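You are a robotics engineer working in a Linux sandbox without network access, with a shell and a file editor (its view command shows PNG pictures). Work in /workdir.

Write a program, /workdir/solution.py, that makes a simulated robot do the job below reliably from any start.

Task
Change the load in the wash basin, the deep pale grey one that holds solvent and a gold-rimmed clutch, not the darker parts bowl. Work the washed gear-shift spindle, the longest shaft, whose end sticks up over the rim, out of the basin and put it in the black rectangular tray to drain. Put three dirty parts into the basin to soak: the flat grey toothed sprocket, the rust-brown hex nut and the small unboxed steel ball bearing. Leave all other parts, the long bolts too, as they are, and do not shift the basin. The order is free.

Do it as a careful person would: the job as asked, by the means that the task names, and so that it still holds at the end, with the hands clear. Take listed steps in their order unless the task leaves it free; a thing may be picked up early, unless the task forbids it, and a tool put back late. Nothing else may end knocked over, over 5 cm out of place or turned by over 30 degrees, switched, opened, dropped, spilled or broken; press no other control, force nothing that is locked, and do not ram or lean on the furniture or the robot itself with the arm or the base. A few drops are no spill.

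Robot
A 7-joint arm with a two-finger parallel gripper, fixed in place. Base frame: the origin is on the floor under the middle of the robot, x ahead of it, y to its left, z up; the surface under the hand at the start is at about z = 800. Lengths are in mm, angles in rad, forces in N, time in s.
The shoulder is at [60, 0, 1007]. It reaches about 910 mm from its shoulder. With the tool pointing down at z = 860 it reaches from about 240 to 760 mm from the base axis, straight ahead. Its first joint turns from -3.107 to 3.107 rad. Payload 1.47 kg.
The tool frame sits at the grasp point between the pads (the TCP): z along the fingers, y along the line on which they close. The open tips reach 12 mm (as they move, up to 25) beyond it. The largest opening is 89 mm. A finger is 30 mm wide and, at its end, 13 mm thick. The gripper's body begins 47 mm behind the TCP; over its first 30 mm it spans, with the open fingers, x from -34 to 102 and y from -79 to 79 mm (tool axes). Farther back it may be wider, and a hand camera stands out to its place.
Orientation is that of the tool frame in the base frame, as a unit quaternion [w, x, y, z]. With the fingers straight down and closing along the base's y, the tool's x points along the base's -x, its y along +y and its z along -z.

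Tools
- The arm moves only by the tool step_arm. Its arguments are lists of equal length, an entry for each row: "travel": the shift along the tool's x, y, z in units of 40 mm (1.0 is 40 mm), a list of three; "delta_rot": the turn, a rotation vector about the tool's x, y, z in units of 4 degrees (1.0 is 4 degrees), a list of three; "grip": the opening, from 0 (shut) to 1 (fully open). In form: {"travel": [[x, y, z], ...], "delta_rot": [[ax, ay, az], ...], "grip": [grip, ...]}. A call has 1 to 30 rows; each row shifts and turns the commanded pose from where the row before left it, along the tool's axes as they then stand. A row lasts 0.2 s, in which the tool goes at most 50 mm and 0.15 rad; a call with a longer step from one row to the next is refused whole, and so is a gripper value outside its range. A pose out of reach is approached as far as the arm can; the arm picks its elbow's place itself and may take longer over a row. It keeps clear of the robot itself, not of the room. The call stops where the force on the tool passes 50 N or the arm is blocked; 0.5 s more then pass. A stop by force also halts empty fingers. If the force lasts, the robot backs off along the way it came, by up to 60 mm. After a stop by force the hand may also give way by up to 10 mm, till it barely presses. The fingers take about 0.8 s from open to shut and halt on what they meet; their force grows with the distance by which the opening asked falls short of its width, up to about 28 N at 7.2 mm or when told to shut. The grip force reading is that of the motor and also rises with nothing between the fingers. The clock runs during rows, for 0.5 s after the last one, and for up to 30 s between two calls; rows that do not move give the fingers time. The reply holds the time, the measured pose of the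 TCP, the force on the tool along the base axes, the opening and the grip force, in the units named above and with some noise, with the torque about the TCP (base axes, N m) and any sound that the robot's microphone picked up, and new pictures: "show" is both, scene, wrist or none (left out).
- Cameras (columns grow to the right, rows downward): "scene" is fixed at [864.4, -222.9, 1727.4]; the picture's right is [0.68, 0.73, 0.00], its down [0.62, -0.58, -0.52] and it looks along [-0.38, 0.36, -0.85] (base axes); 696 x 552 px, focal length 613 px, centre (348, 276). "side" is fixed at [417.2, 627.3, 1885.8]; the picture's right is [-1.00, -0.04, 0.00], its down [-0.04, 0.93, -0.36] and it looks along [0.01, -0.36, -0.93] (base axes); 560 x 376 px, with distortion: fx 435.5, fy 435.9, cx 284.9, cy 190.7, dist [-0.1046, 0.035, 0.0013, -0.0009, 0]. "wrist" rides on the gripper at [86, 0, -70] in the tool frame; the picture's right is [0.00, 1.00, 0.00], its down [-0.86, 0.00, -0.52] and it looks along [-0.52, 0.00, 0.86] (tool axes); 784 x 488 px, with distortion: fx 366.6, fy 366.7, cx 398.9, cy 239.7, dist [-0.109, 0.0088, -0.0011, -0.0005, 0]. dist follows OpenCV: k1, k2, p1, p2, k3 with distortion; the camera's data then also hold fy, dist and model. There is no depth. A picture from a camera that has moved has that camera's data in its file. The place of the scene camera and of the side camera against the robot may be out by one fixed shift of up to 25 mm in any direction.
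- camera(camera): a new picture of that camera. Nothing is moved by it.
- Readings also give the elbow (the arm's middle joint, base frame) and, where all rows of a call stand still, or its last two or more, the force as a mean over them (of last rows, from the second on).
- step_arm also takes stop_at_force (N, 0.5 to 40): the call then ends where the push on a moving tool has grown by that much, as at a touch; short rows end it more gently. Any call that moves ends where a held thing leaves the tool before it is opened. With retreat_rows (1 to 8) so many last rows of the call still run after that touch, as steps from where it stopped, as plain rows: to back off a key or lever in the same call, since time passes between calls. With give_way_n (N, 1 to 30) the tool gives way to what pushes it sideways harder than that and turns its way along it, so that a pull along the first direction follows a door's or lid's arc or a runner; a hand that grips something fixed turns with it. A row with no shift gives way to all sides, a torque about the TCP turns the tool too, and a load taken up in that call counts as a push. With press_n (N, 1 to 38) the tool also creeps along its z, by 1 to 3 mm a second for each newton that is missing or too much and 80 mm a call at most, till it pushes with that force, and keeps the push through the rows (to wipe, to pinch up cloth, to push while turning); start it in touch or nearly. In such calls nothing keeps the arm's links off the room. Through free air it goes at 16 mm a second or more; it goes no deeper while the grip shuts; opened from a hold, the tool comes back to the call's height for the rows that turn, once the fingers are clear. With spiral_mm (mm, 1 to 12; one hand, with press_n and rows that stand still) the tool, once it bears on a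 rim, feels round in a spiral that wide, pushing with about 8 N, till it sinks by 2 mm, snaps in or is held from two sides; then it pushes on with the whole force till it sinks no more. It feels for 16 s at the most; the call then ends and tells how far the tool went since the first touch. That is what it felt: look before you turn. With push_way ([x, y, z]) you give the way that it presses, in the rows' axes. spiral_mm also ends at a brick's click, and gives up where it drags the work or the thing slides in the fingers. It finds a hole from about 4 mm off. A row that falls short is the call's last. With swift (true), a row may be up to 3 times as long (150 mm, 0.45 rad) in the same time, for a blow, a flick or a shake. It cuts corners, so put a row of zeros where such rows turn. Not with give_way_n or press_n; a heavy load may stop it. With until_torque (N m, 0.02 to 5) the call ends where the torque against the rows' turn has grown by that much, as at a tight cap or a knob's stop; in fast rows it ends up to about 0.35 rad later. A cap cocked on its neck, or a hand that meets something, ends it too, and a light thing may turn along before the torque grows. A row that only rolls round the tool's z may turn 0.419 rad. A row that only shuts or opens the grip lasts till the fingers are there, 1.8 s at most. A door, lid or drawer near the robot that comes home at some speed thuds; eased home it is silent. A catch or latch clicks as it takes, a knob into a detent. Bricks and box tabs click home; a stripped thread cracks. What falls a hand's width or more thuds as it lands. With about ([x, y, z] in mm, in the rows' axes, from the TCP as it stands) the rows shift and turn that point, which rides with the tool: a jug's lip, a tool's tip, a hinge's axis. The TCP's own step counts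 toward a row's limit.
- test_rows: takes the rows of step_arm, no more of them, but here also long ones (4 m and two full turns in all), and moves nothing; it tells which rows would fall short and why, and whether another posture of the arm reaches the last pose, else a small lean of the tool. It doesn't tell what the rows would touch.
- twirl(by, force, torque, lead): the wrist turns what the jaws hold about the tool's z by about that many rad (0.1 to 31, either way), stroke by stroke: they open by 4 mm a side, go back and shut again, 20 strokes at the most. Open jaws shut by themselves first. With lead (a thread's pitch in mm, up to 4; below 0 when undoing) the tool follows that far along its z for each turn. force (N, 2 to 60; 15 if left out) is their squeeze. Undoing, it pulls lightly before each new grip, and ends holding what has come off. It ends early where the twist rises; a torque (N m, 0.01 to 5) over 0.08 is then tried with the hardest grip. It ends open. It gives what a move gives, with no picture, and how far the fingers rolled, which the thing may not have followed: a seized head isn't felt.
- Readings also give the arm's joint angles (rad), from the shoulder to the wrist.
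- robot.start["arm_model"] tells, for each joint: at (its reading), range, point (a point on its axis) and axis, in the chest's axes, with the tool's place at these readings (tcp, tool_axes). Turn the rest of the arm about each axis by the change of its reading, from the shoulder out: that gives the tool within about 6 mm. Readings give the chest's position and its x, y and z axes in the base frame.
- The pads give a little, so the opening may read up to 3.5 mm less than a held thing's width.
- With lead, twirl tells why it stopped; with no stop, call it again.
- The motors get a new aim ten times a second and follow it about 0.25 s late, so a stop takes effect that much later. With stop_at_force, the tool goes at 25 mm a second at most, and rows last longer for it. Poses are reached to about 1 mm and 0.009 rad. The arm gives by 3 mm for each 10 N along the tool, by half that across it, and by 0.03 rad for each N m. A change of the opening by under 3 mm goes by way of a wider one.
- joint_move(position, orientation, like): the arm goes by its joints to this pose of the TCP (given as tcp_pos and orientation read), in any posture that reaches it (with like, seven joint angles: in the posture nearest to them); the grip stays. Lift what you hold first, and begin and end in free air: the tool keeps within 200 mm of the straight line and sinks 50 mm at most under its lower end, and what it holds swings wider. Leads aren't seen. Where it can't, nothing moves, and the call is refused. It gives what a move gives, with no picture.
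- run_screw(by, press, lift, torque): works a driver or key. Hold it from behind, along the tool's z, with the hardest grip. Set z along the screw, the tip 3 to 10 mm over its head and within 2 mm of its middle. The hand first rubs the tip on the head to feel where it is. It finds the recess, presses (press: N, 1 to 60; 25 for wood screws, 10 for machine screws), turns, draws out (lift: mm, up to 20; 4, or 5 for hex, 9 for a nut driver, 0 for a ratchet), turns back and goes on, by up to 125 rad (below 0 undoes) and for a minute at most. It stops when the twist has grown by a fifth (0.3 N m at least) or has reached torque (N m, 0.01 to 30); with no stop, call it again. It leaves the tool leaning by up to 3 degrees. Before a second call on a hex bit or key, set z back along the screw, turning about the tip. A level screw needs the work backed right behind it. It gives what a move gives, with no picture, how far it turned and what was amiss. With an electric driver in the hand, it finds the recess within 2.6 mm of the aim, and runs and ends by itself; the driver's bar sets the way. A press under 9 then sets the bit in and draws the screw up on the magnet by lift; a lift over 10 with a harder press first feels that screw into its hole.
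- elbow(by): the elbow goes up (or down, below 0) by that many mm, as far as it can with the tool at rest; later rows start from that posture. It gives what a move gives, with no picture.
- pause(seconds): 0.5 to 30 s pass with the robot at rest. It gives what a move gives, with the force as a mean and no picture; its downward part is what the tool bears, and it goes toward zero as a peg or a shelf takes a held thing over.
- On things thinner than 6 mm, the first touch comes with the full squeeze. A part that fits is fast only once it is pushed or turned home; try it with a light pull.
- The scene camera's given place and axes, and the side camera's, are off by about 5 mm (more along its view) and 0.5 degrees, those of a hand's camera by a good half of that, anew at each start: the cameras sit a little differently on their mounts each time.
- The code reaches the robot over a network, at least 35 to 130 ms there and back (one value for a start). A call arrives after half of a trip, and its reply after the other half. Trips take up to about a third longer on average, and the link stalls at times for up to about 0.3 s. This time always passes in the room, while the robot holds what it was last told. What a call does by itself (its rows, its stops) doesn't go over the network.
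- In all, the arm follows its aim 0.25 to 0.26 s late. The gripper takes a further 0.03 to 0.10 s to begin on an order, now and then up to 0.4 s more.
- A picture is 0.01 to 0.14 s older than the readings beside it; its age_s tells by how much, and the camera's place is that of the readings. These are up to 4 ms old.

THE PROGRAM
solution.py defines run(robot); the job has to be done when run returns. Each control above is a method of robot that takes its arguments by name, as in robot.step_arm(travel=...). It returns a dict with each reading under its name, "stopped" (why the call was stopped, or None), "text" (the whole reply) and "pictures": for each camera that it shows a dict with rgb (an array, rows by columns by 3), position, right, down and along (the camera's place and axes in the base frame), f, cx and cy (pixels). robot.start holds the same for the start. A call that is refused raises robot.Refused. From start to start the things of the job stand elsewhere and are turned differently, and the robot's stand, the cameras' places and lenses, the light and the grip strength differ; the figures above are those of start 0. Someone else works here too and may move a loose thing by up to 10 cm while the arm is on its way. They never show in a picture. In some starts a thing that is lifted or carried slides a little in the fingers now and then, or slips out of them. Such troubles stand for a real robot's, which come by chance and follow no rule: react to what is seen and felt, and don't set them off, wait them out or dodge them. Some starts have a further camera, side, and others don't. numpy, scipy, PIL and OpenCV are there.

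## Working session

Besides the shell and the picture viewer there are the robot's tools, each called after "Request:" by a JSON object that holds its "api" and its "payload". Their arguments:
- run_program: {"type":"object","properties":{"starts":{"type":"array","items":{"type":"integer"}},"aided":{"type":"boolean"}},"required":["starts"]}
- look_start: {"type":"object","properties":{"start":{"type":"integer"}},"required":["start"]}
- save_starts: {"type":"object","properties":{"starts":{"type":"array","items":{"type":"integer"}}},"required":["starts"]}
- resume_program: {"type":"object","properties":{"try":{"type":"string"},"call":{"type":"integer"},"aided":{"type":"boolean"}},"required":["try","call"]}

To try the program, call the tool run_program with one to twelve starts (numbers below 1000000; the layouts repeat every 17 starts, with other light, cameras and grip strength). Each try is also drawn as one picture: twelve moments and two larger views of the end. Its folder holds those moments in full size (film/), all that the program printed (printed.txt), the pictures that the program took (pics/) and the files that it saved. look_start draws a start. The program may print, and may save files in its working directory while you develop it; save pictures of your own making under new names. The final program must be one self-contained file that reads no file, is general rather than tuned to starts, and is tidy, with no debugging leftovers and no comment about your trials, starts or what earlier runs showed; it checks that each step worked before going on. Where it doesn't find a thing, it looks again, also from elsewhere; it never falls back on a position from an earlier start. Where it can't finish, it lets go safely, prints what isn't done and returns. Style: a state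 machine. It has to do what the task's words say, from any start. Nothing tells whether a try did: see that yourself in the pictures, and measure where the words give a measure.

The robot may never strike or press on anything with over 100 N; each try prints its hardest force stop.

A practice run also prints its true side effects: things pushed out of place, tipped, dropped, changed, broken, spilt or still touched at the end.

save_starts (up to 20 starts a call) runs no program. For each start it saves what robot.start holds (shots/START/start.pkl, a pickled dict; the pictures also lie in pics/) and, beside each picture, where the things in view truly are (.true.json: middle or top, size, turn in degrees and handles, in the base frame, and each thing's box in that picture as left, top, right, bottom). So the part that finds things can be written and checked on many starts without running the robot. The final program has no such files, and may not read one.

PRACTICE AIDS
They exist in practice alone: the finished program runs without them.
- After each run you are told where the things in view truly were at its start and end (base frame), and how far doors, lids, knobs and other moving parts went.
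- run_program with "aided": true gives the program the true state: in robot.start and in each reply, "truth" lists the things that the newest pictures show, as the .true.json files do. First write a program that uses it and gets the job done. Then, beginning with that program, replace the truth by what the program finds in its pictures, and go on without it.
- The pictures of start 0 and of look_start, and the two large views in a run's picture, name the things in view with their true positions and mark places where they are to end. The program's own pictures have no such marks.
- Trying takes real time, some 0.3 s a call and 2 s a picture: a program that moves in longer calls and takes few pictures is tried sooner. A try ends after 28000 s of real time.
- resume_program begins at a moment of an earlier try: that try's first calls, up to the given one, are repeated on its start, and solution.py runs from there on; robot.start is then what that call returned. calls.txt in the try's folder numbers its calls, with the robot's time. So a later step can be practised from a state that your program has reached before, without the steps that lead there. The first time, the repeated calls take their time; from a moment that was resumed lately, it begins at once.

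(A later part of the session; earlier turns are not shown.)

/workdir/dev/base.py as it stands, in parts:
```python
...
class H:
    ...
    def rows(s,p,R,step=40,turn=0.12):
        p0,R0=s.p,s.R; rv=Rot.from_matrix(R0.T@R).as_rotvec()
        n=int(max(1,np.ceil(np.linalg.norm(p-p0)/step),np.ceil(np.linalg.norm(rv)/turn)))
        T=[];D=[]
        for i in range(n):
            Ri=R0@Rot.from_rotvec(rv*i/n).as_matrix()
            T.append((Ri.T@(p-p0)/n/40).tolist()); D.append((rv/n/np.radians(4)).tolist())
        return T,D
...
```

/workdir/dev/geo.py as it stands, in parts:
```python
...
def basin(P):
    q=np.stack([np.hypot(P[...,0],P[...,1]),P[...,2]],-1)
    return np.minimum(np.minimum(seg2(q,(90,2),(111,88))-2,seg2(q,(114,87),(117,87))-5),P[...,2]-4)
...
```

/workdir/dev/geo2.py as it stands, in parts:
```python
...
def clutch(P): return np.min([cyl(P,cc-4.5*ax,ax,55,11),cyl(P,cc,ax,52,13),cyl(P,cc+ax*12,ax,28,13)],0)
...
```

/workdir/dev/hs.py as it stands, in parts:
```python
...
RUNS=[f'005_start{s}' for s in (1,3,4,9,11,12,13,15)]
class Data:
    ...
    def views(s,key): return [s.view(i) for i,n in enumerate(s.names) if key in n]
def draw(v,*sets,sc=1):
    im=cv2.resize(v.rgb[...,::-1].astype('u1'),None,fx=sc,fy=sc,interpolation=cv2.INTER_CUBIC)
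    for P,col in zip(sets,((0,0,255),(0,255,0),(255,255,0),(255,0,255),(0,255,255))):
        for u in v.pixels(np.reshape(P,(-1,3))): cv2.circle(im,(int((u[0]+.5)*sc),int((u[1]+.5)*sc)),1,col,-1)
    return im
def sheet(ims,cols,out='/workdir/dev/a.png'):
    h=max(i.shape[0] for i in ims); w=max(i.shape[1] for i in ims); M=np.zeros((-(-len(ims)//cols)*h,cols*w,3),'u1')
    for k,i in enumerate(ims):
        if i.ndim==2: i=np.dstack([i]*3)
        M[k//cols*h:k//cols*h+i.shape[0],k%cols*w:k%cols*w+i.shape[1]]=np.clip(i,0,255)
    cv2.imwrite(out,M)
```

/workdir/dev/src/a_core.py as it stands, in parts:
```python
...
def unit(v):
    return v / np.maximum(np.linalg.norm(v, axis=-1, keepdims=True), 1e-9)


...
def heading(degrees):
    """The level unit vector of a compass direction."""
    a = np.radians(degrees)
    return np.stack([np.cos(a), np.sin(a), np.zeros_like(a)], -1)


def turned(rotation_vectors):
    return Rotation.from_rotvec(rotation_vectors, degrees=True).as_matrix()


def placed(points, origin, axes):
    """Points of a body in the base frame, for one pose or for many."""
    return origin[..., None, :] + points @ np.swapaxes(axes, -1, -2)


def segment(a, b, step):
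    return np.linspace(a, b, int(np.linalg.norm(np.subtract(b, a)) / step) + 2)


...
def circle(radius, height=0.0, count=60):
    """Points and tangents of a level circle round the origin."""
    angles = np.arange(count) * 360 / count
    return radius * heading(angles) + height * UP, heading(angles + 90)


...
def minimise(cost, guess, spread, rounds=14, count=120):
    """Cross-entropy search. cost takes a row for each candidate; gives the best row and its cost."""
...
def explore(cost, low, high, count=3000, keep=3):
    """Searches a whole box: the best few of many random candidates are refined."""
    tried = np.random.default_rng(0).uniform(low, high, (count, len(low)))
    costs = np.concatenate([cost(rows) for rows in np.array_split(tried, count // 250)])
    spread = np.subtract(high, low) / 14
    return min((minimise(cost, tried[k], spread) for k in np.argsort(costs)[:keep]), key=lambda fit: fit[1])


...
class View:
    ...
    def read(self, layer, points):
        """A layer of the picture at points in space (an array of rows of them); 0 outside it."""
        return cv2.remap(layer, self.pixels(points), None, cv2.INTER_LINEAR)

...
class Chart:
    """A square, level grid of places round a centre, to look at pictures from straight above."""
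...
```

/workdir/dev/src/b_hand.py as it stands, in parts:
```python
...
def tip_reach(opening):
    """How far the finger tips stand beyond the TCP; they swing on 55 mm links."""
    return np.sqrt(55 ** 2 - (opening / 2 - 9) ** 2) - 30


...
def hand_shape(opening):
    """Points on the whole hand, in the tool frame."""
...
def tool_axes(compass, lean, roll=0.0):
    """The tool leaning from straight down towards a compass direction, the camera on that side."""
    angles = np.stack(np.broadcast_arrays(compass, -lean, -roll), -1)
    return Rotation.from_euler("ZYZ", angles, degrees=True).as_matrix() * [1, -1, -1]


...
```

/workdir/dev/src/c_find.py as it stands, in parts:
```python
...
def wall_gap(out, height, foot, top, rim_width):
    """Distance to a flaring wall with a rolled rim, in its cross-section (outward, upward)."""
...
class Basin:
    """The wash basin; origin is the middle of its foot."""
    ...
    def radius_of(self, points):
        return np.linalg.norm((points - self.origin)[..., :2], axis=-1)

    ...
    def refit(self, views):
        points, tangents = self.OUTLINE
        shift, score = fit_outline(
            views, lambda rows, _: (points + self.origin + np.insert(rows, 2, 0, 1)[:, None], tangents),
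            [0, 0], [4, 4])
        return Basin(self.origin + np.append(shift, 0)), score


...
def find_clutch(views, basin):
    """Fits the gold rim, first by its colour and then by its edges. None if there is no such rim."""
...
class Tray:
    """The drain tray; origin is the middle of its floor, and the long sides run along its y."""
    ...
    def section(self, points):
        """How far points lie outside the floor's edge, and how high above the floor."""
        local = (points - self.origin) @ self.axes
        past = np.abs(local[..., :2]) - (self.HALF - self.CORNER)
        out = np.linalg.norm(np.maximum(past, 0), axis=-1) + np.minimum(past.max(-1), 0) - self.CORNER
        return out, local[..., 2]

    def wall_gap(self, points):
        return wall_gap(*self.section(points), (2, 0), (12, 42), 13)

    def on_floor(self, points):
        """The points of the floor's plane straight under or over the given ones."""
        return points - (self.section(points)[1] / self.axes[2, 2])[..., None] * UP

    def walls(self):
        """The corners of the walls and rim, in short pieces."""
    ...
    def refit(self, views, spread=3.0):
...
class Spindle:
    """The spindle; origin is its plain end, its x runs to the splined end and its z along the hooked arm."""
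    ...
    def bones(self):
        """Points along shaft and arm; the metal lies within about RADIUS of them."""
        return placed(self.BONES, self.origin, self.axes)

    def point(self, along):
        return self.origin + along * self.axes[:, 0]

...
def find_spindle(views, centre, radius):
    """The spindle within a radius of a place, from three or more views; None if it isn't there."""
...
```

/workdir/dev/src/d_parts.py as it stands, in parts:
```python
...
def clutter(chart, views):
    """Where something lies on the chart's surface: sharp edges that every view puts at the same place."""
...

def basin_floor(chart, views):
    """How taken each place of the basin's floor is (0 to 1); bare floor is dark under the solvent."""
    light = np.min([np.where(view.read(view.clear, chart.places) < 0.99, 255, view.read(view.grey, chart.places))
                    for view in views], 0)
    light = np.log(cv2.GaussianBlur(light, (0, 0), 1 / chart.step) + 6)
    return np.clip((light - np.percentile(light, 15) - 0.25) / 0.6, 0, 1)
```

View /workdir/dev/a.png

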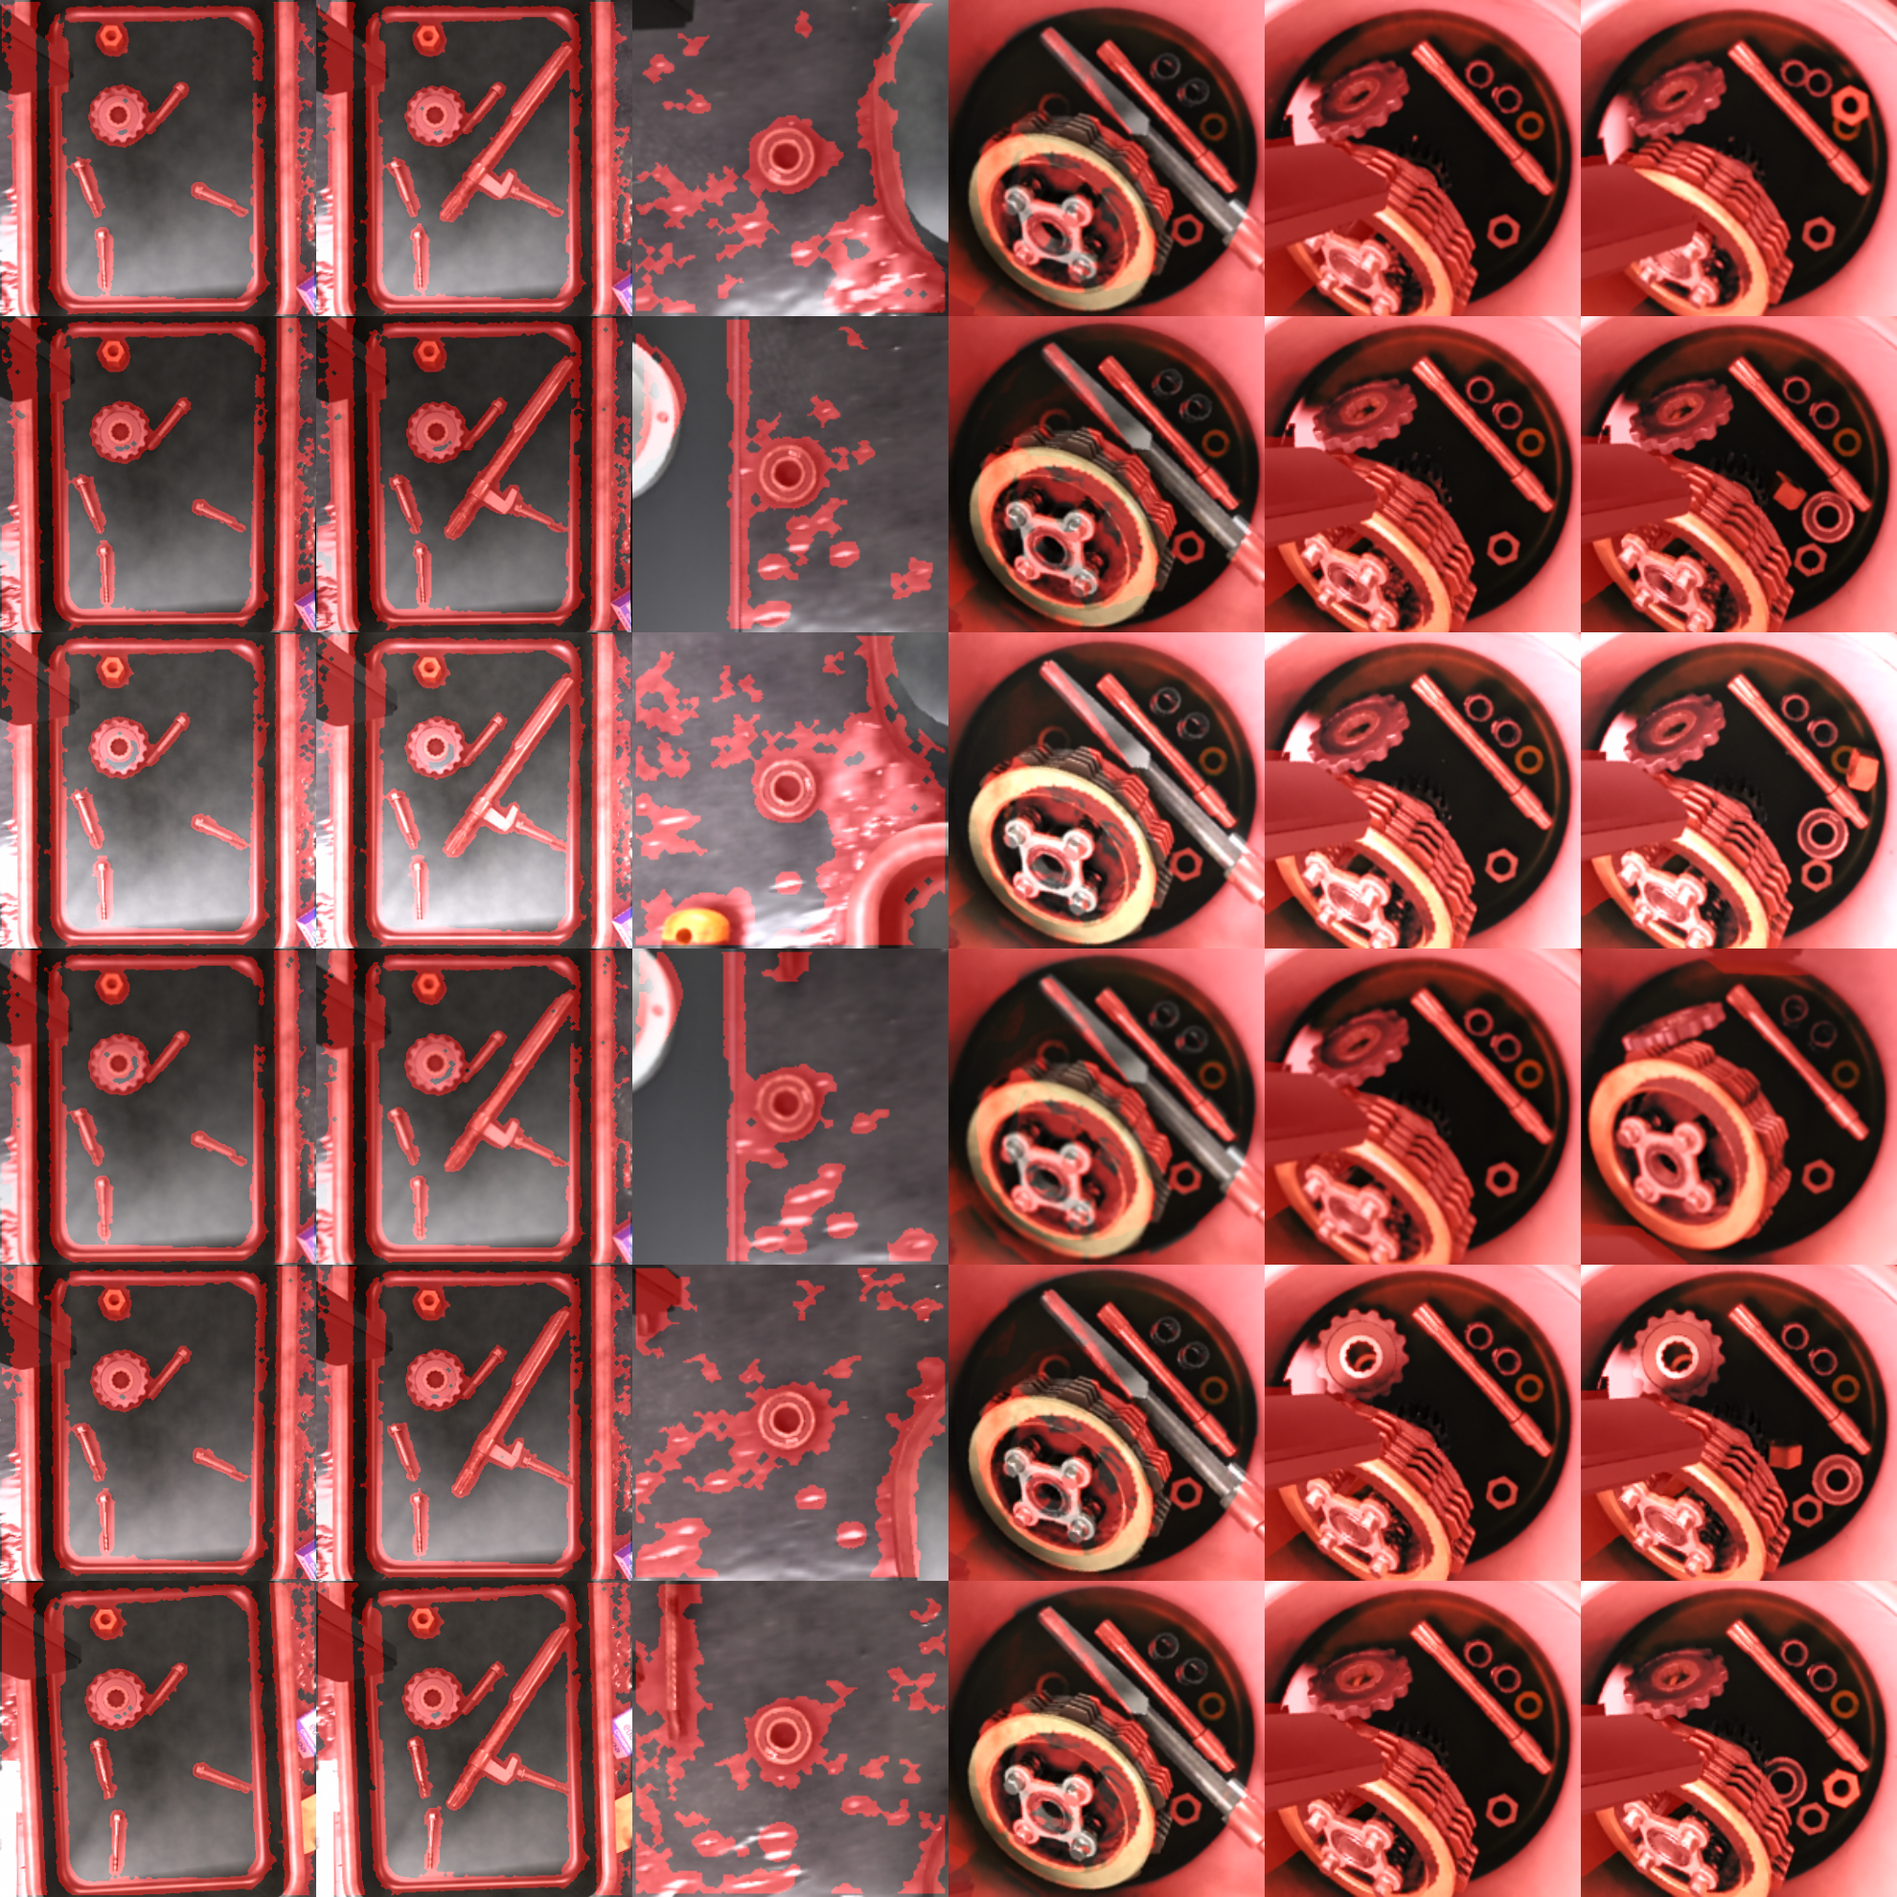

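```bash
cd /workdir/dev && sed -i "s/\[a-d\]_/[a-e]_/" hs.py && cat > src/e_plan.py <<'E'


# ---------------------------------------------------------------- planning

def short_of(limit, value):
    return np.maximum(limit - value, 0)


def bearing_of(vector):
    return np.degrees(np.arctan2(vector[..., 1], vector[..., 0]))


class Clutter:
    """The distance to low things that lie on a chart's surface."""
    HEIGHT = 14.0

    def __init__(self, chart, taken):
        self.chart = chart
        self.distance = (ndimage.distance_transform_edt(~taken) - ndimage.distance_transform_edt(taken)) * chart.step

    def beside(self, points):
        return self.chart.at(self.distance, points, outside=50.0)

    def gap(self, points):
        height = points[..., 2] - self.chart.at(self.chart.places[..., 2], points, outside=BENCH)
        return np.maximum(self.beside(points), height - self.HEIGHT)


class Bench:
    """What is known of the work place, and the poses of the hand that suit it."""

    def __init__(self, shoulder):
        self.shoulder = shoulder
        self.basin = self.clutch = self.tray = None

    def outward(self, place):
        return bearing_of(place - self.shoulder)

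    def strain(self, place, axes):
        """0 where the arm takes a pose with ease; it grows with each mm or degree beyond that."""
        along = axes[..., 2]
        wrist = place - 247 * along - self.shoulder
        height = dot(wrist, along)
        aside = np.linalg.norm(wrist - height[..., None] * along, axis=-1) - 76
        from_column = np.linalg.norm((wrist + self.shoulder)[..., :2], axis=-1)
        twist = (bearing_of(axes[..., 0]) - self.outward(place) + 180) % 360 - 180
        return (short_of(7, 649 - np.hypot(height, aside)) + short_of(228, from_column)
                + short_of(np.abs(twist), 125))

    def basin_gap(self, points):
        return np.minimum(self.basin.gap(points), self.clutch.gap(points))

    def gap(self, points):
        """The distance to the basin, the clutch and the tray's walls."""
        return np.minimum(self.basin_gap(points), self.tray.wall_gap(points))

    def support(self, points):
        """The height of the surface under points: the tray's floor or the bench."""
        return np.where(self.tray.section(points)[0] < 8, self.tray.on_floor(points)[..., 2], BENCH)

    def chart(self, centre, half):
        """A chart that lies just over the surface."""
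        chart = Chart(centre, half, 1.0)
        chart.places[..., 2] = self.support(chart.places) + 4
        return chart

    def way_up(self, place, axes, opening, load, girth):
        """Poses that take the hand and its load (points in the tool frame) up and clear of the basin."""
        hand, path, least = hand_shape(opening), [], np.inf
        for rise in (4, 6, 9, 12, 16, 20, 20, 25, 25, 25, 25):
            before = placed(load, place, axes)[:, 2]
            if path and before.min() - girth > BENCH + Basin.HEIGHT + 25:
                break

            def poses(rows):
                return place + rows[:, :3], turned(rows[:, 3:] / 3) @ axes

            def gaps(rows):
                return self.gap(placed(load, *poses(rows))) - girth, self.gap(placed(hand, *poses(rows))).min(1)

            def cost(rows):
                heights = placed(load, *poses(rows))[..., 2]
                of_load, of_hand = gaps(rows)
                return (0.03 * (short_of(10, of_load) ** 2).sum(1) + 0.1 * short_of(10, of_load.min(1)) ** 2
                        + 0.15 * short_of(9, of_hand) ** 2 + 2 * self.strain(*poses(rows))
                        + 3 * short_of(before.min() + rise, heights.min(1))
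                        + 3 * short_of(rise / 3, (heights - before).min(1))
                        + 0.5 * (rows ** 2).sum(1) / rise)

            row, _ = minimise(cost, [0, 0, rise, 0, 0, 0], [rise / 2] * 6, 10, 70)
            least = min(least, *(gap.min() for gap in gaps(row[None])))
            place, axes = (x[0] for x in poses(row[None]))
            path.append((place, axes))
        return path, least

    def spindle_grasp(self, spindle, opening, low_things):
        """The hand's pose round the collar or the bare shaft, and the least room on the way in."""
        hand, shaft = hand_shape(opening), spindle.axes[:, 0]
        arm = spindle.bones()[Spindle.BONES[:, 2] > 12]
        down = unit(np.cross(shaft, np.cross(shaft, UP)))
        forward = shaft * np.sign(shaft @ heading(self.outward(spindle.origin)) + 0.3)

        def poses(rows):
            along, depth, pitch, roll = rows.T
            straight_in = turned(roll[:, None] * shaft) @ down
            y = np.cross(straight_in, forward)
            z = unit(straight_in + np.tan(np.radians(pitch))[:, None] * forward)
            return spindle.origin + along[:, None] * shaft - depth[:, None] * z, np.stack([np.cross(y, z), y, z], -1)

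        def room(rows):
            place, axes = poses(rows)
            points = placed(hand, place, axes)
            gaps = [self.gap(points - back * axes[:, None, :, 2]).min(1) for back in (0, 20, 50)]
            gaps.append(np.min([np.linalg.norm(points[:, :150] - bone, axis=-1) for bone in arm], 0).min(1))
            gaps.append((points[..., 2] - self.support(points)).min(1) + 7)
            if low_things:
                gaps.append(low_things.gap(points).min(1) + 5)
            return np.min(gaps, 0)

        def cost(rows):
            along, depth, pitch, roll = rows.T
            place, axes = poses(rows)
            off_seat = np.minimum(short_of(113, along) + short_of(along, 128), short_of(np.abs(along - Spindle.COLLAR), 3))
            return (short_of(8, room(rows)) + self.strain(place, axes) + self.strain(place - 70 * axes[..., 2], axes)
                    + 0.15 * off_seat + 0.01 * np.abs(along - 113) + 0.25 * short_of(depth, 13) + short_of(12, depth)
                    + 0.03 * np.abs(pitch) + 0.01 * np.abs(roll))

        row, _ = explore(cost, [110, 12, -30, -45], [182, 20, 40, 45], 1250, 2)
        return *(x[0] for x in poses(row[None])), room(row[None])[0]

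    def tray_berth(self, held, opening, low_things):
        """The hand's pose that sets the held spindle (given in the tool frame) down on bare tray floor."""
        hand, tray = hand_shape(opening), self.tray
        at_rest = np.vstack([segment((0, 0, 0), (Spindle.LENGTH, 0, 0), 8),
                             [(s, side, 0) for s in (148, 160, 170) for side in (-10, 14, 26, 38)]])

        def layout(rows):
            x, y, yaw, swing = rows.T
            level = tray.axes @ turned(yaw[:, None] * UP)
            height = (Spindle.ARM - 3) * np.cos(np.radians(swing))
            slope = np.degrees(np.arcsin((height - 9) / Spindle.COLLAR))
            axes = level @ Rotation.from_euler("YX", np.stack([-slope, 180 + swing], -1), degrees=True).as_matrix()
            end = tray.origin + np.stack([x, y, 0 * x], -1) @ tray.axes.T - Spindle.LENGTH / 2 * level[..., 0]
            sided = level * np.stack([1 + 0 * x, np.sign(swing), 1 + 0 * x], -1)[:, None]
            tool = axes @ held.axes.T
            return placed(at_rest, end, sided), end + 11 * tray.axes[:, 2] - tool @ held.origin, tool

        def floor_cost(rows):
            prints = layout(rows)[0]
            room = np.minimum(low_things.beside(prints), -tray.section(prints)[0]) - Spindle.RADIUS
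            return 2 * short_of(4, room.min(1)) + 0.3 * short_of(16, room.min(1)) + short_of(16, room).mean(1)

        def cost(rows):
            _, place, axes = layout(rows)
            points = placed(hand, place, axes)
            room = np.min([tray.wall_gap(points), tray.section(points)[1] + 3, low_things.gap(points) + 3], 0).min(1)
            swing = np.abs(rows[:, 3])
            return (floor_cost(rows) + 2 * short_of(8, room) + self.strain(place, axes)
                    + 0.15 * short_of(55, swing) + short_of(25, swing) + short_of(swing, 75))

        tried = np.random.default_rng(0).uniform([-85, -70, 0, -1], [85, 70, 360, 1], (12000, 4))
        tried[:, 3] = 45 * np.sign(tried[:, 3])
        tried = tried[np.argsort(floor_cost(tried))[:250]]
        row, _ = min((minimise(cost, guess, [6, 6, 3, 6], 10, 70) for guess in tried[np.argsort(cost(tried))[:6]]),
                     key=lambda fit: fit[1])
        self.dbg = row, _, layout(row[None])[0]
        return tuple(x[0] for x in layout(row[None])[1:])

    def part_grasp(self, part, foot, low_things, failed):
        """The opening and the hand's pose, finger tips on the surface, round a part that stands at foot."""
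        normal = self.tray.axes[:, 2] if self.support(foot) > BENCH else UP
        level = Rotation.align_vectors([normal], [UP])[0].as_matrix()
        outward = self.outward(foot)
        best = (np.inf,)
        for play in (14, 10, 7):
            opening = part.width + play
            lean, roll = (x.ravel() for x in np.meshgrid(np.arange(-18.0, 31, 3), np.arange(-90.0, 91, 7.5)))
            axes = level @ tool_axes(outward, lean, roll)
            hand = hand_shape(opening)
            tips = hand[hand[:, 2] > tip_reach(opening) - 1]
            place = foot - axes[..., 2] * tip_reach(opening)
            place -= ((placed(tips, place, axes) - foot) @ normal).min(1)[:, None] * normal
            swept = np.array([(x, side * y, tip_reach(opening)) for x in range(-15, 16, 5) for side in (1, -1)
                              for y in np.linspace(part.width / 2 + 2, opening / 2 + 9, 4)])
            room = low_things.beside(placed(swept, place, axes))
            cost = (2 * short_of(3, room).mean(1) + 0.3 * short_of(8, room).mean(1) + 0.5 * short_of(0, room.min(1))
                    + short_of(3, self.gap(placed(hand, place, axes)).min(1)) + self.strain(place, axes)
                    + 0.3 * np.abs(lean) + 0.004 * np.abs(roll) + 0.12 * (14 - play))
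            for direction in failed:
                cost += 4 * (axes[..., 1] @ direction) ** 8
            k = np.argmin(cost)
            best = min(best, (cost[k], opening, place[k], axes[k]), key=lambda plan: plan[0])
        return best[1:]

    def soaking_place(self, part, chart, taken, opening):
        """The poses that lower a held part as near as can be to bare floor of the basin."""
        hand, radius = hand_shape(opening), part.width / 2
        depth = tip_reach(part.width) + 1
        load = np.vstack([circle(radius, depth - back, 12)[0] for back in (0, part.thickness)])
        disc = np.vstack([circle(share * (radius + 2), 0, count)[0] for share, count in ((1, 20), (0.7, 12), (0.3, 5))])
        nearby = cv2.GaussianBlur(taken * (self.basin.radius_of(chart.places) < Basin.FLOOR_RADIUS), (0, 0), 14 / chart.step)
        outward = self.outward(self.basin.origin)

        def poses(rows):
            axes = tool_axes(outward + rows[:, 3], rows[:, 4], rows[:, 5] + rows[:, 3])
            return self.basin.origin + rows[:, :3] - depth * axes[..., 2], axes

        def cost(rows):
            place, axes = poses(rows)
            points = placed(load, place, axes)
            under = self.basin.origin + (rows[:, :3] * [1, 1, 0])[:, None]
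            falling = np.min([self.clutch.gap(points - share * rows[:, None, 2:3] * UP) for share in (0.3, 0.6, 0.9)], 0)
            return (0.1 * rows[:, 2] + short_of(lowest, rows[:, 2]) + 0.002 * part.width * np.abs(rows[:, 4]) / 2
                    + 8 * chart.at(taken, under + disc, 1.0).mean(1) + 6 * chart.at(nearby, under, 1.0)[:, 0]
                    + 0.5 * short_of(radius + 1, Basin.FLOOR_RADIUS - np.hypot(rows[:, 0], rows[:, 1]))
                    + short_of(3, falling.min(1)) + short_of(4, self.basin_gap(points).min(1))
                    + short_of(5.5, self.basin_gap(placed(hand, place, axes)).min(1)) + self.strain(place, axes))

        for lowest in (20, 45, 70, 110):
            row, _ = explore(cost, [-70, -70, lowest, -70, 0, -110], [70, 70, lowest + 45, 70, 45, 110], 4000, 5)
            release = tuple(x[0] for x in poses(row[None]))
            path, room = self.way_up(*release, opening, load, 0)
            self.dbg = row, _, room
            if room > 3:
                break
        return path[::-1] + [release]
E
cat > t10.py <<'E'
from hs import *
ims=[]
def desc(R): return 'z',R[:,2],'x az',round(float(bearing_of(R[:,0])))
for run in ('005_start1','005_start4','005_start11','005_start12'):
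    D=Data(run); bv=D.views('basin')[:3]; tv=D.views('tray'); tt=tv[0].T['drain tray']; B=Bench(np.array([60,0,1007.])); t0=time.time()
    B.basin,_=Basin(np.array(bv[0].T['wash basin']['centre'])-46*UP).refit(bv); B.clutch=find_clutch(bv,B.basin); b=B.basin.origin
    B.tray,_=Tray(np.array(tt['centre'])-22*UP,turned([0,-2,tt['yaw']-180])).refit(tv[:2])
    sp=find_spindle(bv,b,130); t1=time.time()
    p,R,room=B.spindle_grasp(sp,30,None); held=Spindle(R.T@(sp.origin-p),R.T@sp.axes); t2=time.time()
    print(run,'grasp',p-b,*desc(R),room,'collar in tool',held.point(169),held.axes[:,0],held.axes[:,2])
    path,least=B.way_up(p,R,17,held.bones(),7); t3=time.time()
    for q,Q in path:
        P=placed(held.bones(),q,Q); print('   ',q-p,Rotation.from_matrix(Q@R.T).as_rotvec(degrees=True),'low',P[0]-b,'gap',B.gap(P).min().round(1)-7,B.gap(placed(hand_shape(17),q,Q)).min().round(1),B.strain(q,Q).round(1))
    ch=B.chart(B.tray.origin,200); tk=clutter(ch,tv[:2]); low=Clutter(ch,tk)
    q,Q=B.tray_berth(held,34,low); t4=time.time(); print('  berth',B.dbg[:2],q,*desc(Q)); ims.append(draw(tv[0],B.dbg[2],placed(held.bones(),q,Q),placed(hand_shape(34),q,Q))[:400,150:750])
    ch=Chart(b+10*UP,100,1.); tk=basin_floor(ch,bv)
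    sb=placed(Spindle.BONES,sp.origin,sp.axes); 
    tk=np.minimum(tk,basin_floor(ch,D.views('basin')[3:4])); S=[]
    for part in PARTS:
        path=B.soaking_place(part,ch,tk,part.width+6); print('  ',part.name,B.dbg,len(path),path[0][0]-b)
        c=b+B.dbg[0][:3]*[1,1,0]+10*UP; tk=np.maximum(tk,np.linalg.norm(ch.places-c,axis=2)<part.width/2).astype('f4'); S.append(c+circle(part.width/2)[0])
    ims.append(draw(bv[1],*S)[:480,150:750]); ims.append(cv2.resize(tk*255,(400,400)))
    print('  time',np.diff([t0,t1,t2,t3,t4,time.time()]))
sheet(ims,3)
E
python t10.py
```

```text
005_start1 grasp [56.75 37.19 94.12] z [ 0.46  0.16 -0.87] x az 50 8.244103147603528 collar in tool [-2.51 -0.   12.98] [1.   0.   0.01] [-0.01  0.17  0.99]
    [2.04 0.96 4.92] [ 0.03 -0.51 -0.07] low [-33.14 -75.42  16.41] gap 2.6999999999999993 10.2 0.0
    [ 3.29 -0.17 10.93] [-0.45 -1.11  0.01] low [-30.88 -77.37  22.44] gap 3.1999999999999993 11.1 0.0
    [ 4.26 -0.91 20.05] [-0.96 -1.81  0.1 ] low [-28.73 -78.99  31.49] gap 4.5 16.3 0.0
    [ 3.5   0.37 30.75] [-2.07 -2.36  0.08] low [-28.75 -79.24  43.55] gap 7.0 22.2 0.0
    [-0.27  3.27 43.27] [-3.97 -2.64  0.37] low [-31.62 -79.39  59.59] gap 9.600000000000001 32.0 0.0
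    [-5.86  4.6  56.51] [-7.08 -2.54  0.59] low [-37.03 -82.33  79.61] gap 9.5 44.1 0.0
    [-10.43   4.45  70.12] [-10.26  -2.86   0.63] low [-41.23 -86.21  99.7 ] gap 10.399999999999999 52.6 0.0
    [-17.51   3.75  86.27] [-14.12  -2.93   1.7 ] low [-46.07 -92.48 124.71] gap 27.200000000000003 63.8 0.0
  berth (array([ 17.07,  22.09, 113.73, -43.52]), 1.8445345133195494) [479.97 368.61 848.53] z [ 0.53  0.31 -0.79] x az 114
   sprocket (array([42.32, -0.82, 32.37, 28.12, 22.76, 40.19]), 6.466952002288645, np.float64(4.850654579258947)) 9 [ 37.21 -24.21 165.23]
   hex nut (array([-46.  , -53.64,  30.04,  41.26,   0.94, -39.82]), 3.268176670837049, np.float64(6.848463744736907)) 9 [-53.42 -58.51 168.36]
   ball bearing (array([ 50.71, -49.22,  22.77, -31.43,  27.36,  73.2 ]), 4.511590625200201, np.float64(7.638680001702927)) 9 [ 39.65 -43.99 157.46]
  time [ 7.71  5.79  2.32  2.14 21.93]
005_start4 grasp [56.85 37.3  95.62] z [ 0.53  0.34 -0.77] x az 53 8.018632964571431 collar in tool [-5.35  0.   13.04] [0.97 0.   0.22] [-0.21  0.29  0.93]
    [1.86 0.24 4.49] [ 0.02 -0.28 -0.08] low [-32.79 -75.8   16.66] gap 2.5 9.7 0.0
    [ 3.08 -0.98 10.46] [-0.42 -0.78 -0.09] low [-30.85 -77.64  22.7 ] gap 3.0 12.6 0.0
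    [ 4.28 -2.07 19.63] [-0.95 -1.54 -0.29] low [-28.95 -79.18  31.73] gap 4.300000000000001 18.9 0.0
    [ 3.3  -0.92 30.53] [-1.87 -1.96 -0.35] low [-29.46 -79.26  43.81] gap 6.9 26.7 0.0
    [-0.77  1.05 43.37] [-3.28 -1.81 -0.16] low [-33.42 -79.53  59.78] gap 8.8 37.7 0.0
    [-5.1   1.31 59.05] [-5.37 -1.77 -0.95] low [-39.49 -80.77  79.79] gap 9.899999999999999 50.0 0.0
    [-10.74   0.78  73.51] [-8.04 -1.81 -0.83] low [-44.95 -84.77  99.87] gap 10.2 58.2 0.0
    [-18.22  -3.11  90.81] [-11.36  -1.53  -0.14] low [-51.47 -93.43 124.99] gap 26.700000000000003 69.4 0.0
  berth (array([ 17.76,  21.56, 113.61, -44.73]), 1.5918342526421807) [479.94 469.01 849.82] z [ 0.35  0.47 -0.81] x az 121
   sprocket (array([ 30.73, -41.68,  21.86,   6.53,  20.07, 107.96]), 6.47568285927899, np.float64(6.58312933432031)) 9 [ 14.57 -56.28 154.82]
   hex nut (array([-47.15, -53.24,  30.35,  30.99,   3.73, -31.28]), 4.380994158899182, np.float64(6.7879649423928825)) 9 [-56.74 -59.97 168.78]
   ball bearing (array([-17.7 , -49.67,  43.8 ,  17.9 ,  10.89, -69.47]), 6.884127185603628, np.float64(8.133170628528168)) 8 [-26.18 -55.62 156.36]
  time [ 8.13  7.83  3.23  2.19 19.5 ]
005_start11 grasp [55.27 44.03 99.43] z [ 0.75  0.27 -0.6 ] x az 63 7.8512695583422465 collar in tool [-14.04   0.    13.92] [0.93 0.   0.38] [-0.38 -0.04  0.93]
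    [1.08 0.18 5.38] [ 0.16 -0.66  0.02] low [-33.2  -76.32  17.47] gap 2.0999999999999996 9.9 0.0
    [ 2.29 -0.48 11.49] [-0.36 -1.45  0.23] low [-30.35 -78.1   23.48] gap 2.9000000000000004 13.4 0.0
    [ 3.18 -0.61 20.6 ] [-0.88 -2.18  0.57] low [-27.64 -79.53  32.59] gap 4.6 19.3 0.0
    [ 2.48  0.76 30.57] [-1.86 -2.21  0.66] low [-28.15 -79.74  44.61] gap 7.0 26.1 0.0
    [-0.16  2.97 41.49] [-3.8  -1.64  0.42] low [-32.21 -79.9   60.62] gap 9.2 34.0 0.0
    [-4.    4.24 54.36] [-6.56 -1.03  0.54] low [-36.71 -82.42  80.62] gap 9.8 45.4 0.0
    [-8.6   3.69 66.92] [-9.14 -0.06  0.72] low [-42.25 -86.26 100.66] gap 10.600000000000001 57.9 0.0
    [-14.27   1.78  84.11] [-11.82   1.08   1.3 ] low [-48.   -91.82 126.  ] gap 28.4 73.2 0.0
  berth (array([ 22.73,  13.84, 294.67,  33.65]), 3.2027068351750363) [576.28 305.06 863.51] z [ 0.69 -0.21 -0.69] x az -79
   sprocket (array([ -6.59, -55.78,  76.19, -15.68,  21.75, 114.63]), 11.076613767243378, np.float64(8.533797403938863)) 7 [-21.08 -59.18 163.57]
   hex nut (array([ 57.02, -42.6 ,  45.88,   5.71,  39.88, -65.52]), 6.294747637288596, np.float64(6.815640376382097)) 8 [ 40.07 -48.54 152.68]
   ball bearing (array([-54.11, -47.72,  61.36,   6.1 ,  10.71, -29.92]), 7.860871782514262, np.float64(6.903243937792139)) 7 [-63.11 -51.42 153.89]
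  time [ 6.34  7.34  2.6   2.03 21.35]
005_start12 grasp [57.28 38.23 93.88] z [ 0.51  0.18 -0.84] x az 51 8.001834504173482 collar in tool [-3.84  0.   13.81] [ 1.   -0.    0.08] [-0.08  0.14  0.99]
    [1.66 0.24 5.3 ] [ 0.24 -0.43 -0.05] low [-33.63 -75.68  17.09] gap 2.4000000000000004 9.7 0.0
    [ 2.84 -0.91 11.45] [-0.03 -0.84 -0.  ] low [-31.76 -77.3   23.12] gap 3.0999999999999996 11.3 0.0
    [ 3.87 -1.93 20.85] [-0.39 -1.5   0.13] low [-29.53 -79.04  32.2 ] gap 4.4 16.4 0.0
    [ 2.81 -0.57 31.67] [-1.42 -2.03  0.04] low [-30.02 -79.    44.25] gap 7.0 22.9 0.0
    [-1.    2.01 44.23] [-3.26 -2.25 -0.15] low [-34.   -78.62  60.26] gap 9.5 33.2 0.0
    [-6.24  2.04 59.63] [-5.47 -2.23 -0.26] low [-39.57 -81.26  80.32] gap 9.5 47.3 0.0
    [-11.19   1.01  73.73] [-8.45 -2.5  -0.15] low [-44.08 -86.04 100.43] gap 9.899999999999999 55.9 0.0
    [-17.55  -0.4   90.52] [-12.42  -2.91   0.27] low [-49.2  -92.41 125.5 ] gap 27.6 67.8 0.0
  berth (array([ 19.27,  24.58, 111.95, -42.03]), 2.7717284272241174) [506.01 587.06 844.74] z [ 0.49  0.32 -0.81] x az 112
   sprocket (array([ -9.13, -56.83,  25.61,   3.21,   7.51, -55.48]), 5.519106514605945, np.float64(5.778248648437874)) 9 [-23.59 -66.16 160.35]
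   hex nut (array([ 54.46, -41.74,  20.06, -21.09,  24.04,  78.88]), 3.555884636362018, np.float64(8.03431587108647)) 9 [ 39.15 -42.68 155.75]
   ball bearing (array([-56.08, -45.17,  46.21, -10.99,  -0.4 , -34.01]), 5.948285214034589, np.float64(6.372365070844602)) 8 [-63.78 -50.59 159.22]
  time [ 7.49  6.2   2.21  2.09 24.51]
```

View /workdir/dev/a.png

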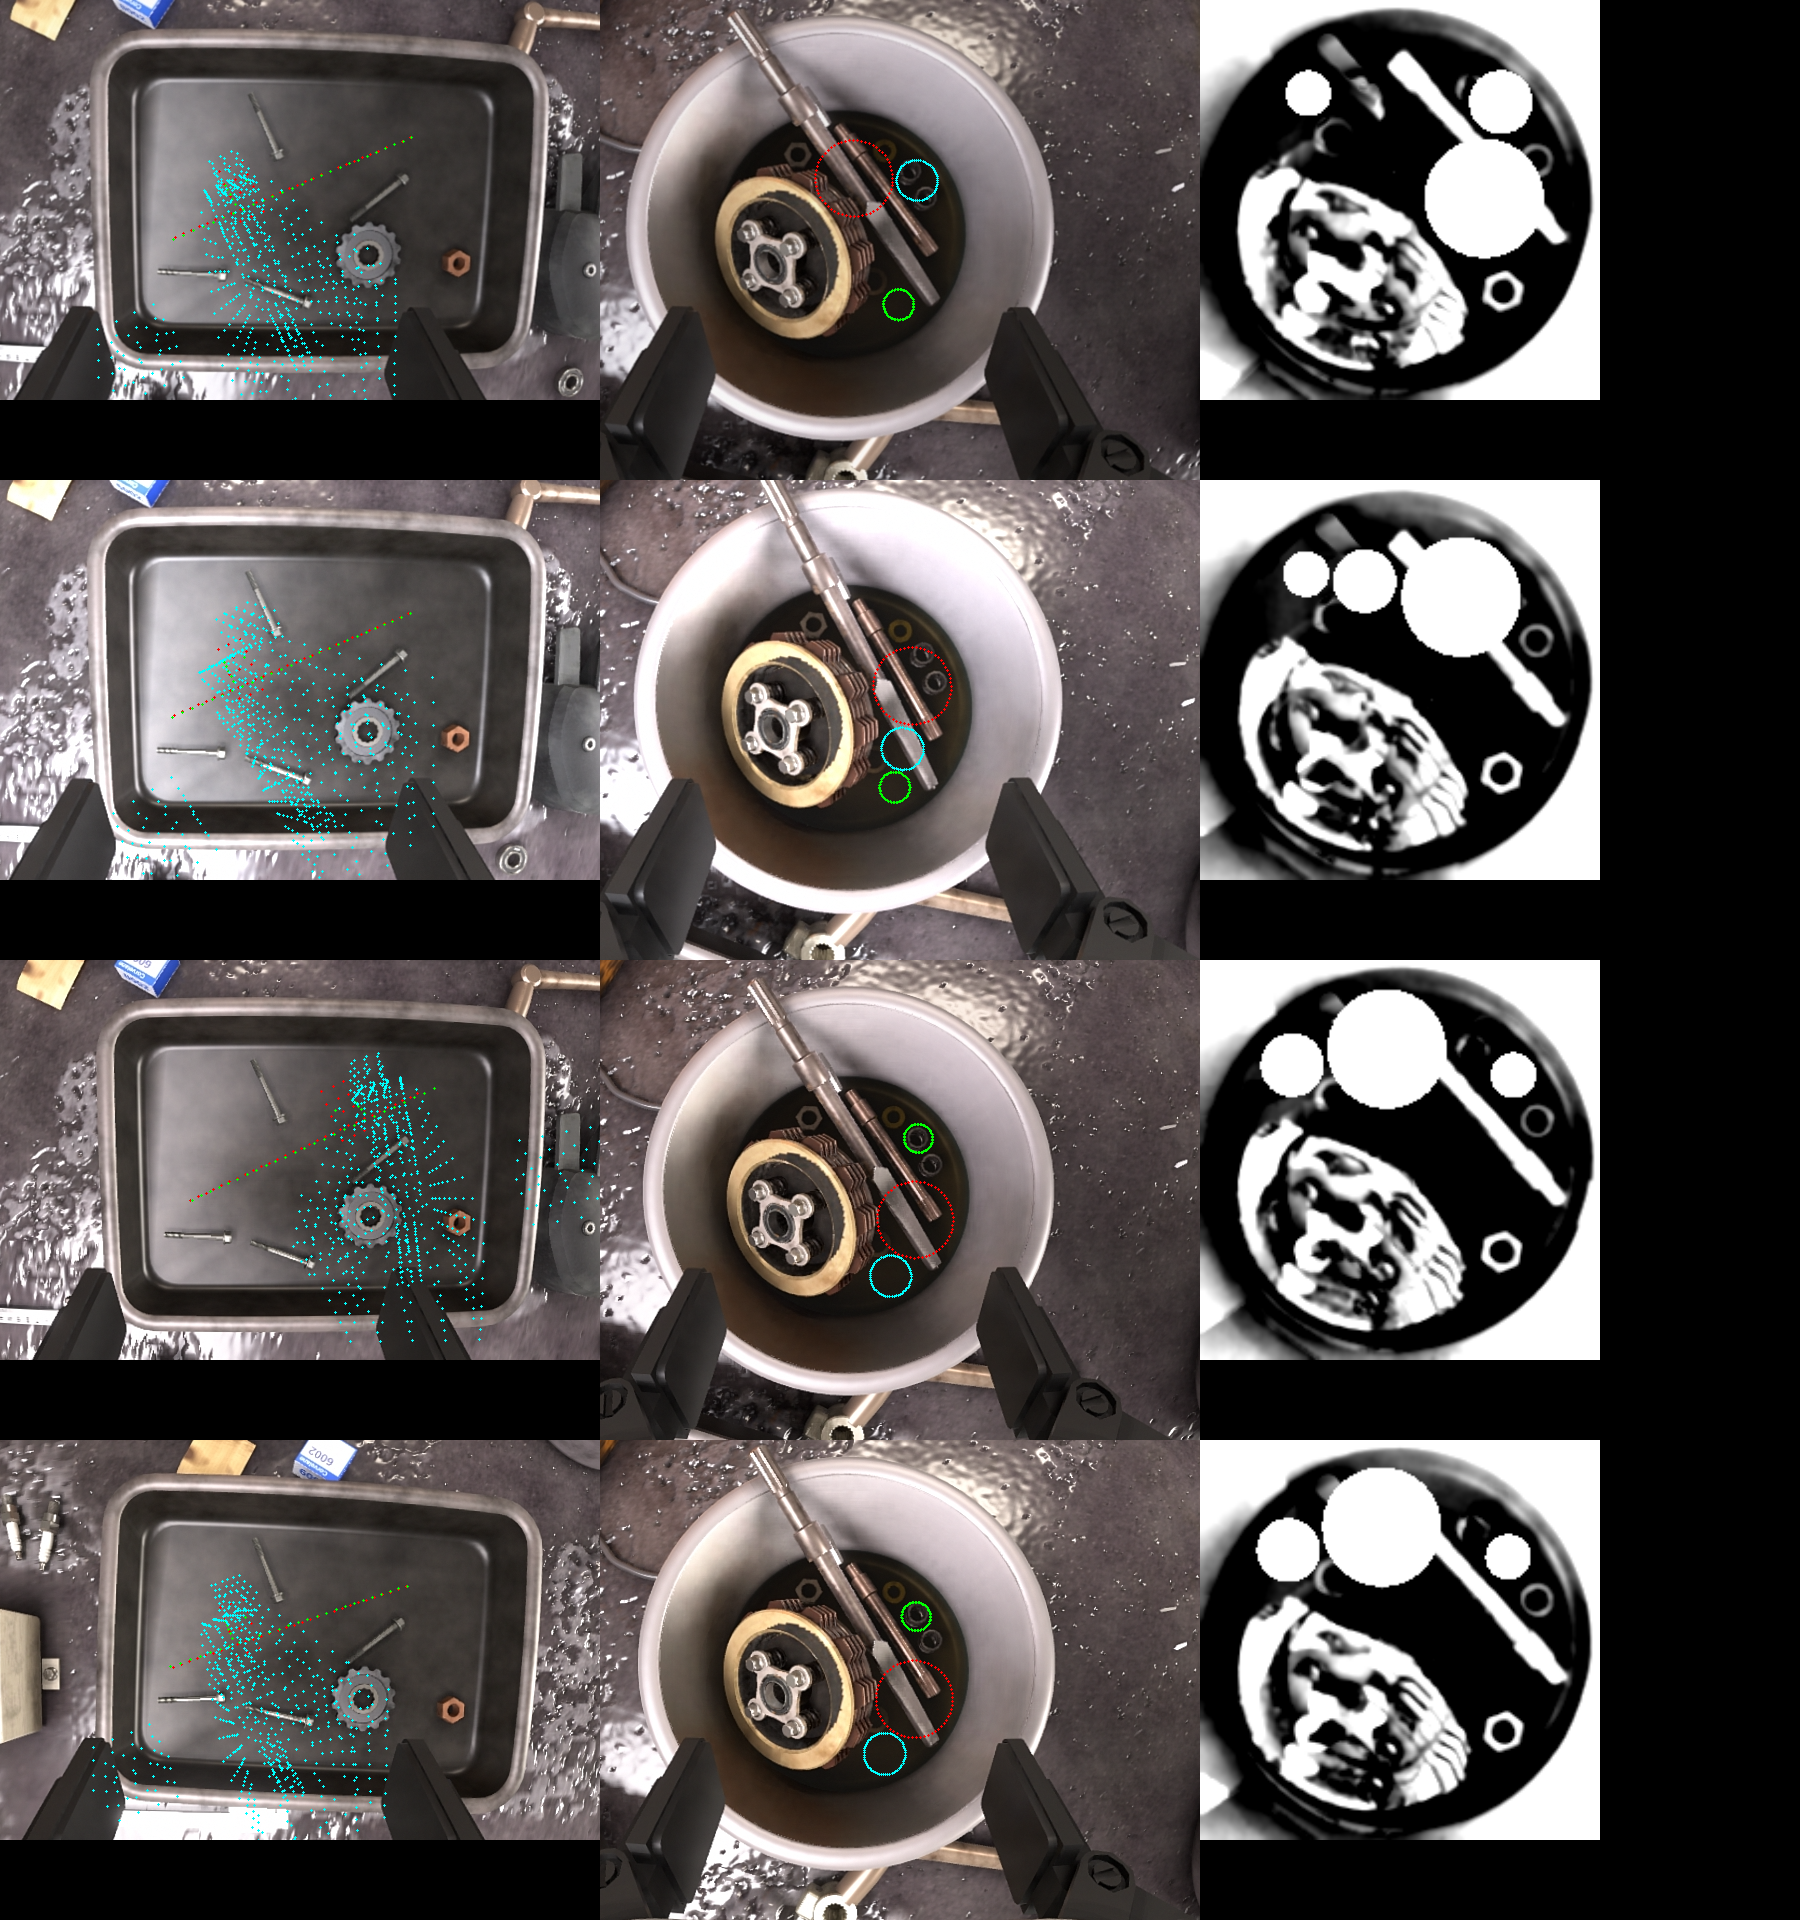

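```bash
cd /workdir/dev && python - <<'E'
p='/workdir/dev/src/d_parts.py'; s=open(p).read()
a=s.index('def basin_floor(')
s=s[:a]+'''def basin_floor(chart, views):
    """Where the basin's floor is taken; bare floor is evenly dark under the solvent."""
    brush = cv2.getStructuringElement(cv2.MORPH_ELLIPSE, (int(13 / chart.step) | 1,) * 2)
    taken = True
    for view in views:
        light = np.log(cv2.GaussianBlur(view.read(view.grey, chart.places), (0, 0), 0.7 / chart.step) + 6)
        stands_out = light - cv2.morphologyEx(light, cv2.MORPH_OPEN, brush) > 0.22
        bright = light > np.percentile(light, 12) + 1
        hidden = view.read(view.clear, chart.places) < 0.99
        taken &= cv2.morphologyEx((stands_out | bright | hidden).astype(np.uint8), cv2.MORPH_CLOSE, brush) > 0
    return taken
'''
open(p,'w').write(s)
E
cat > t9.py <<'E'
from hs import *
ims=[]
def ov(ch,v,m):
    im=v.read(v.rgb,ch.places)[...,::-1].copy()*2; im[...,2]+=120*m; return cv2.resize(im,(330,330))
for run in RUNS:
    D=Data(run)
    bv=D.views('basin'); b=np.array(bv[0].T['wash basin']['centre'])-36*UP; ch=Chart(b,100,1.)
    ims.append(ov(ch,bv[1],basin_floor(ch,bv[:3]))); ims.append(ov(ch,bv[2],basin_floor(ch,bv[1:4]))); ims.append(ov(ch,bv[0],basin_floor(ch,bv[:1])))
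sheet(ims,6)
E
python t9.py
```

```text
(no output)
```

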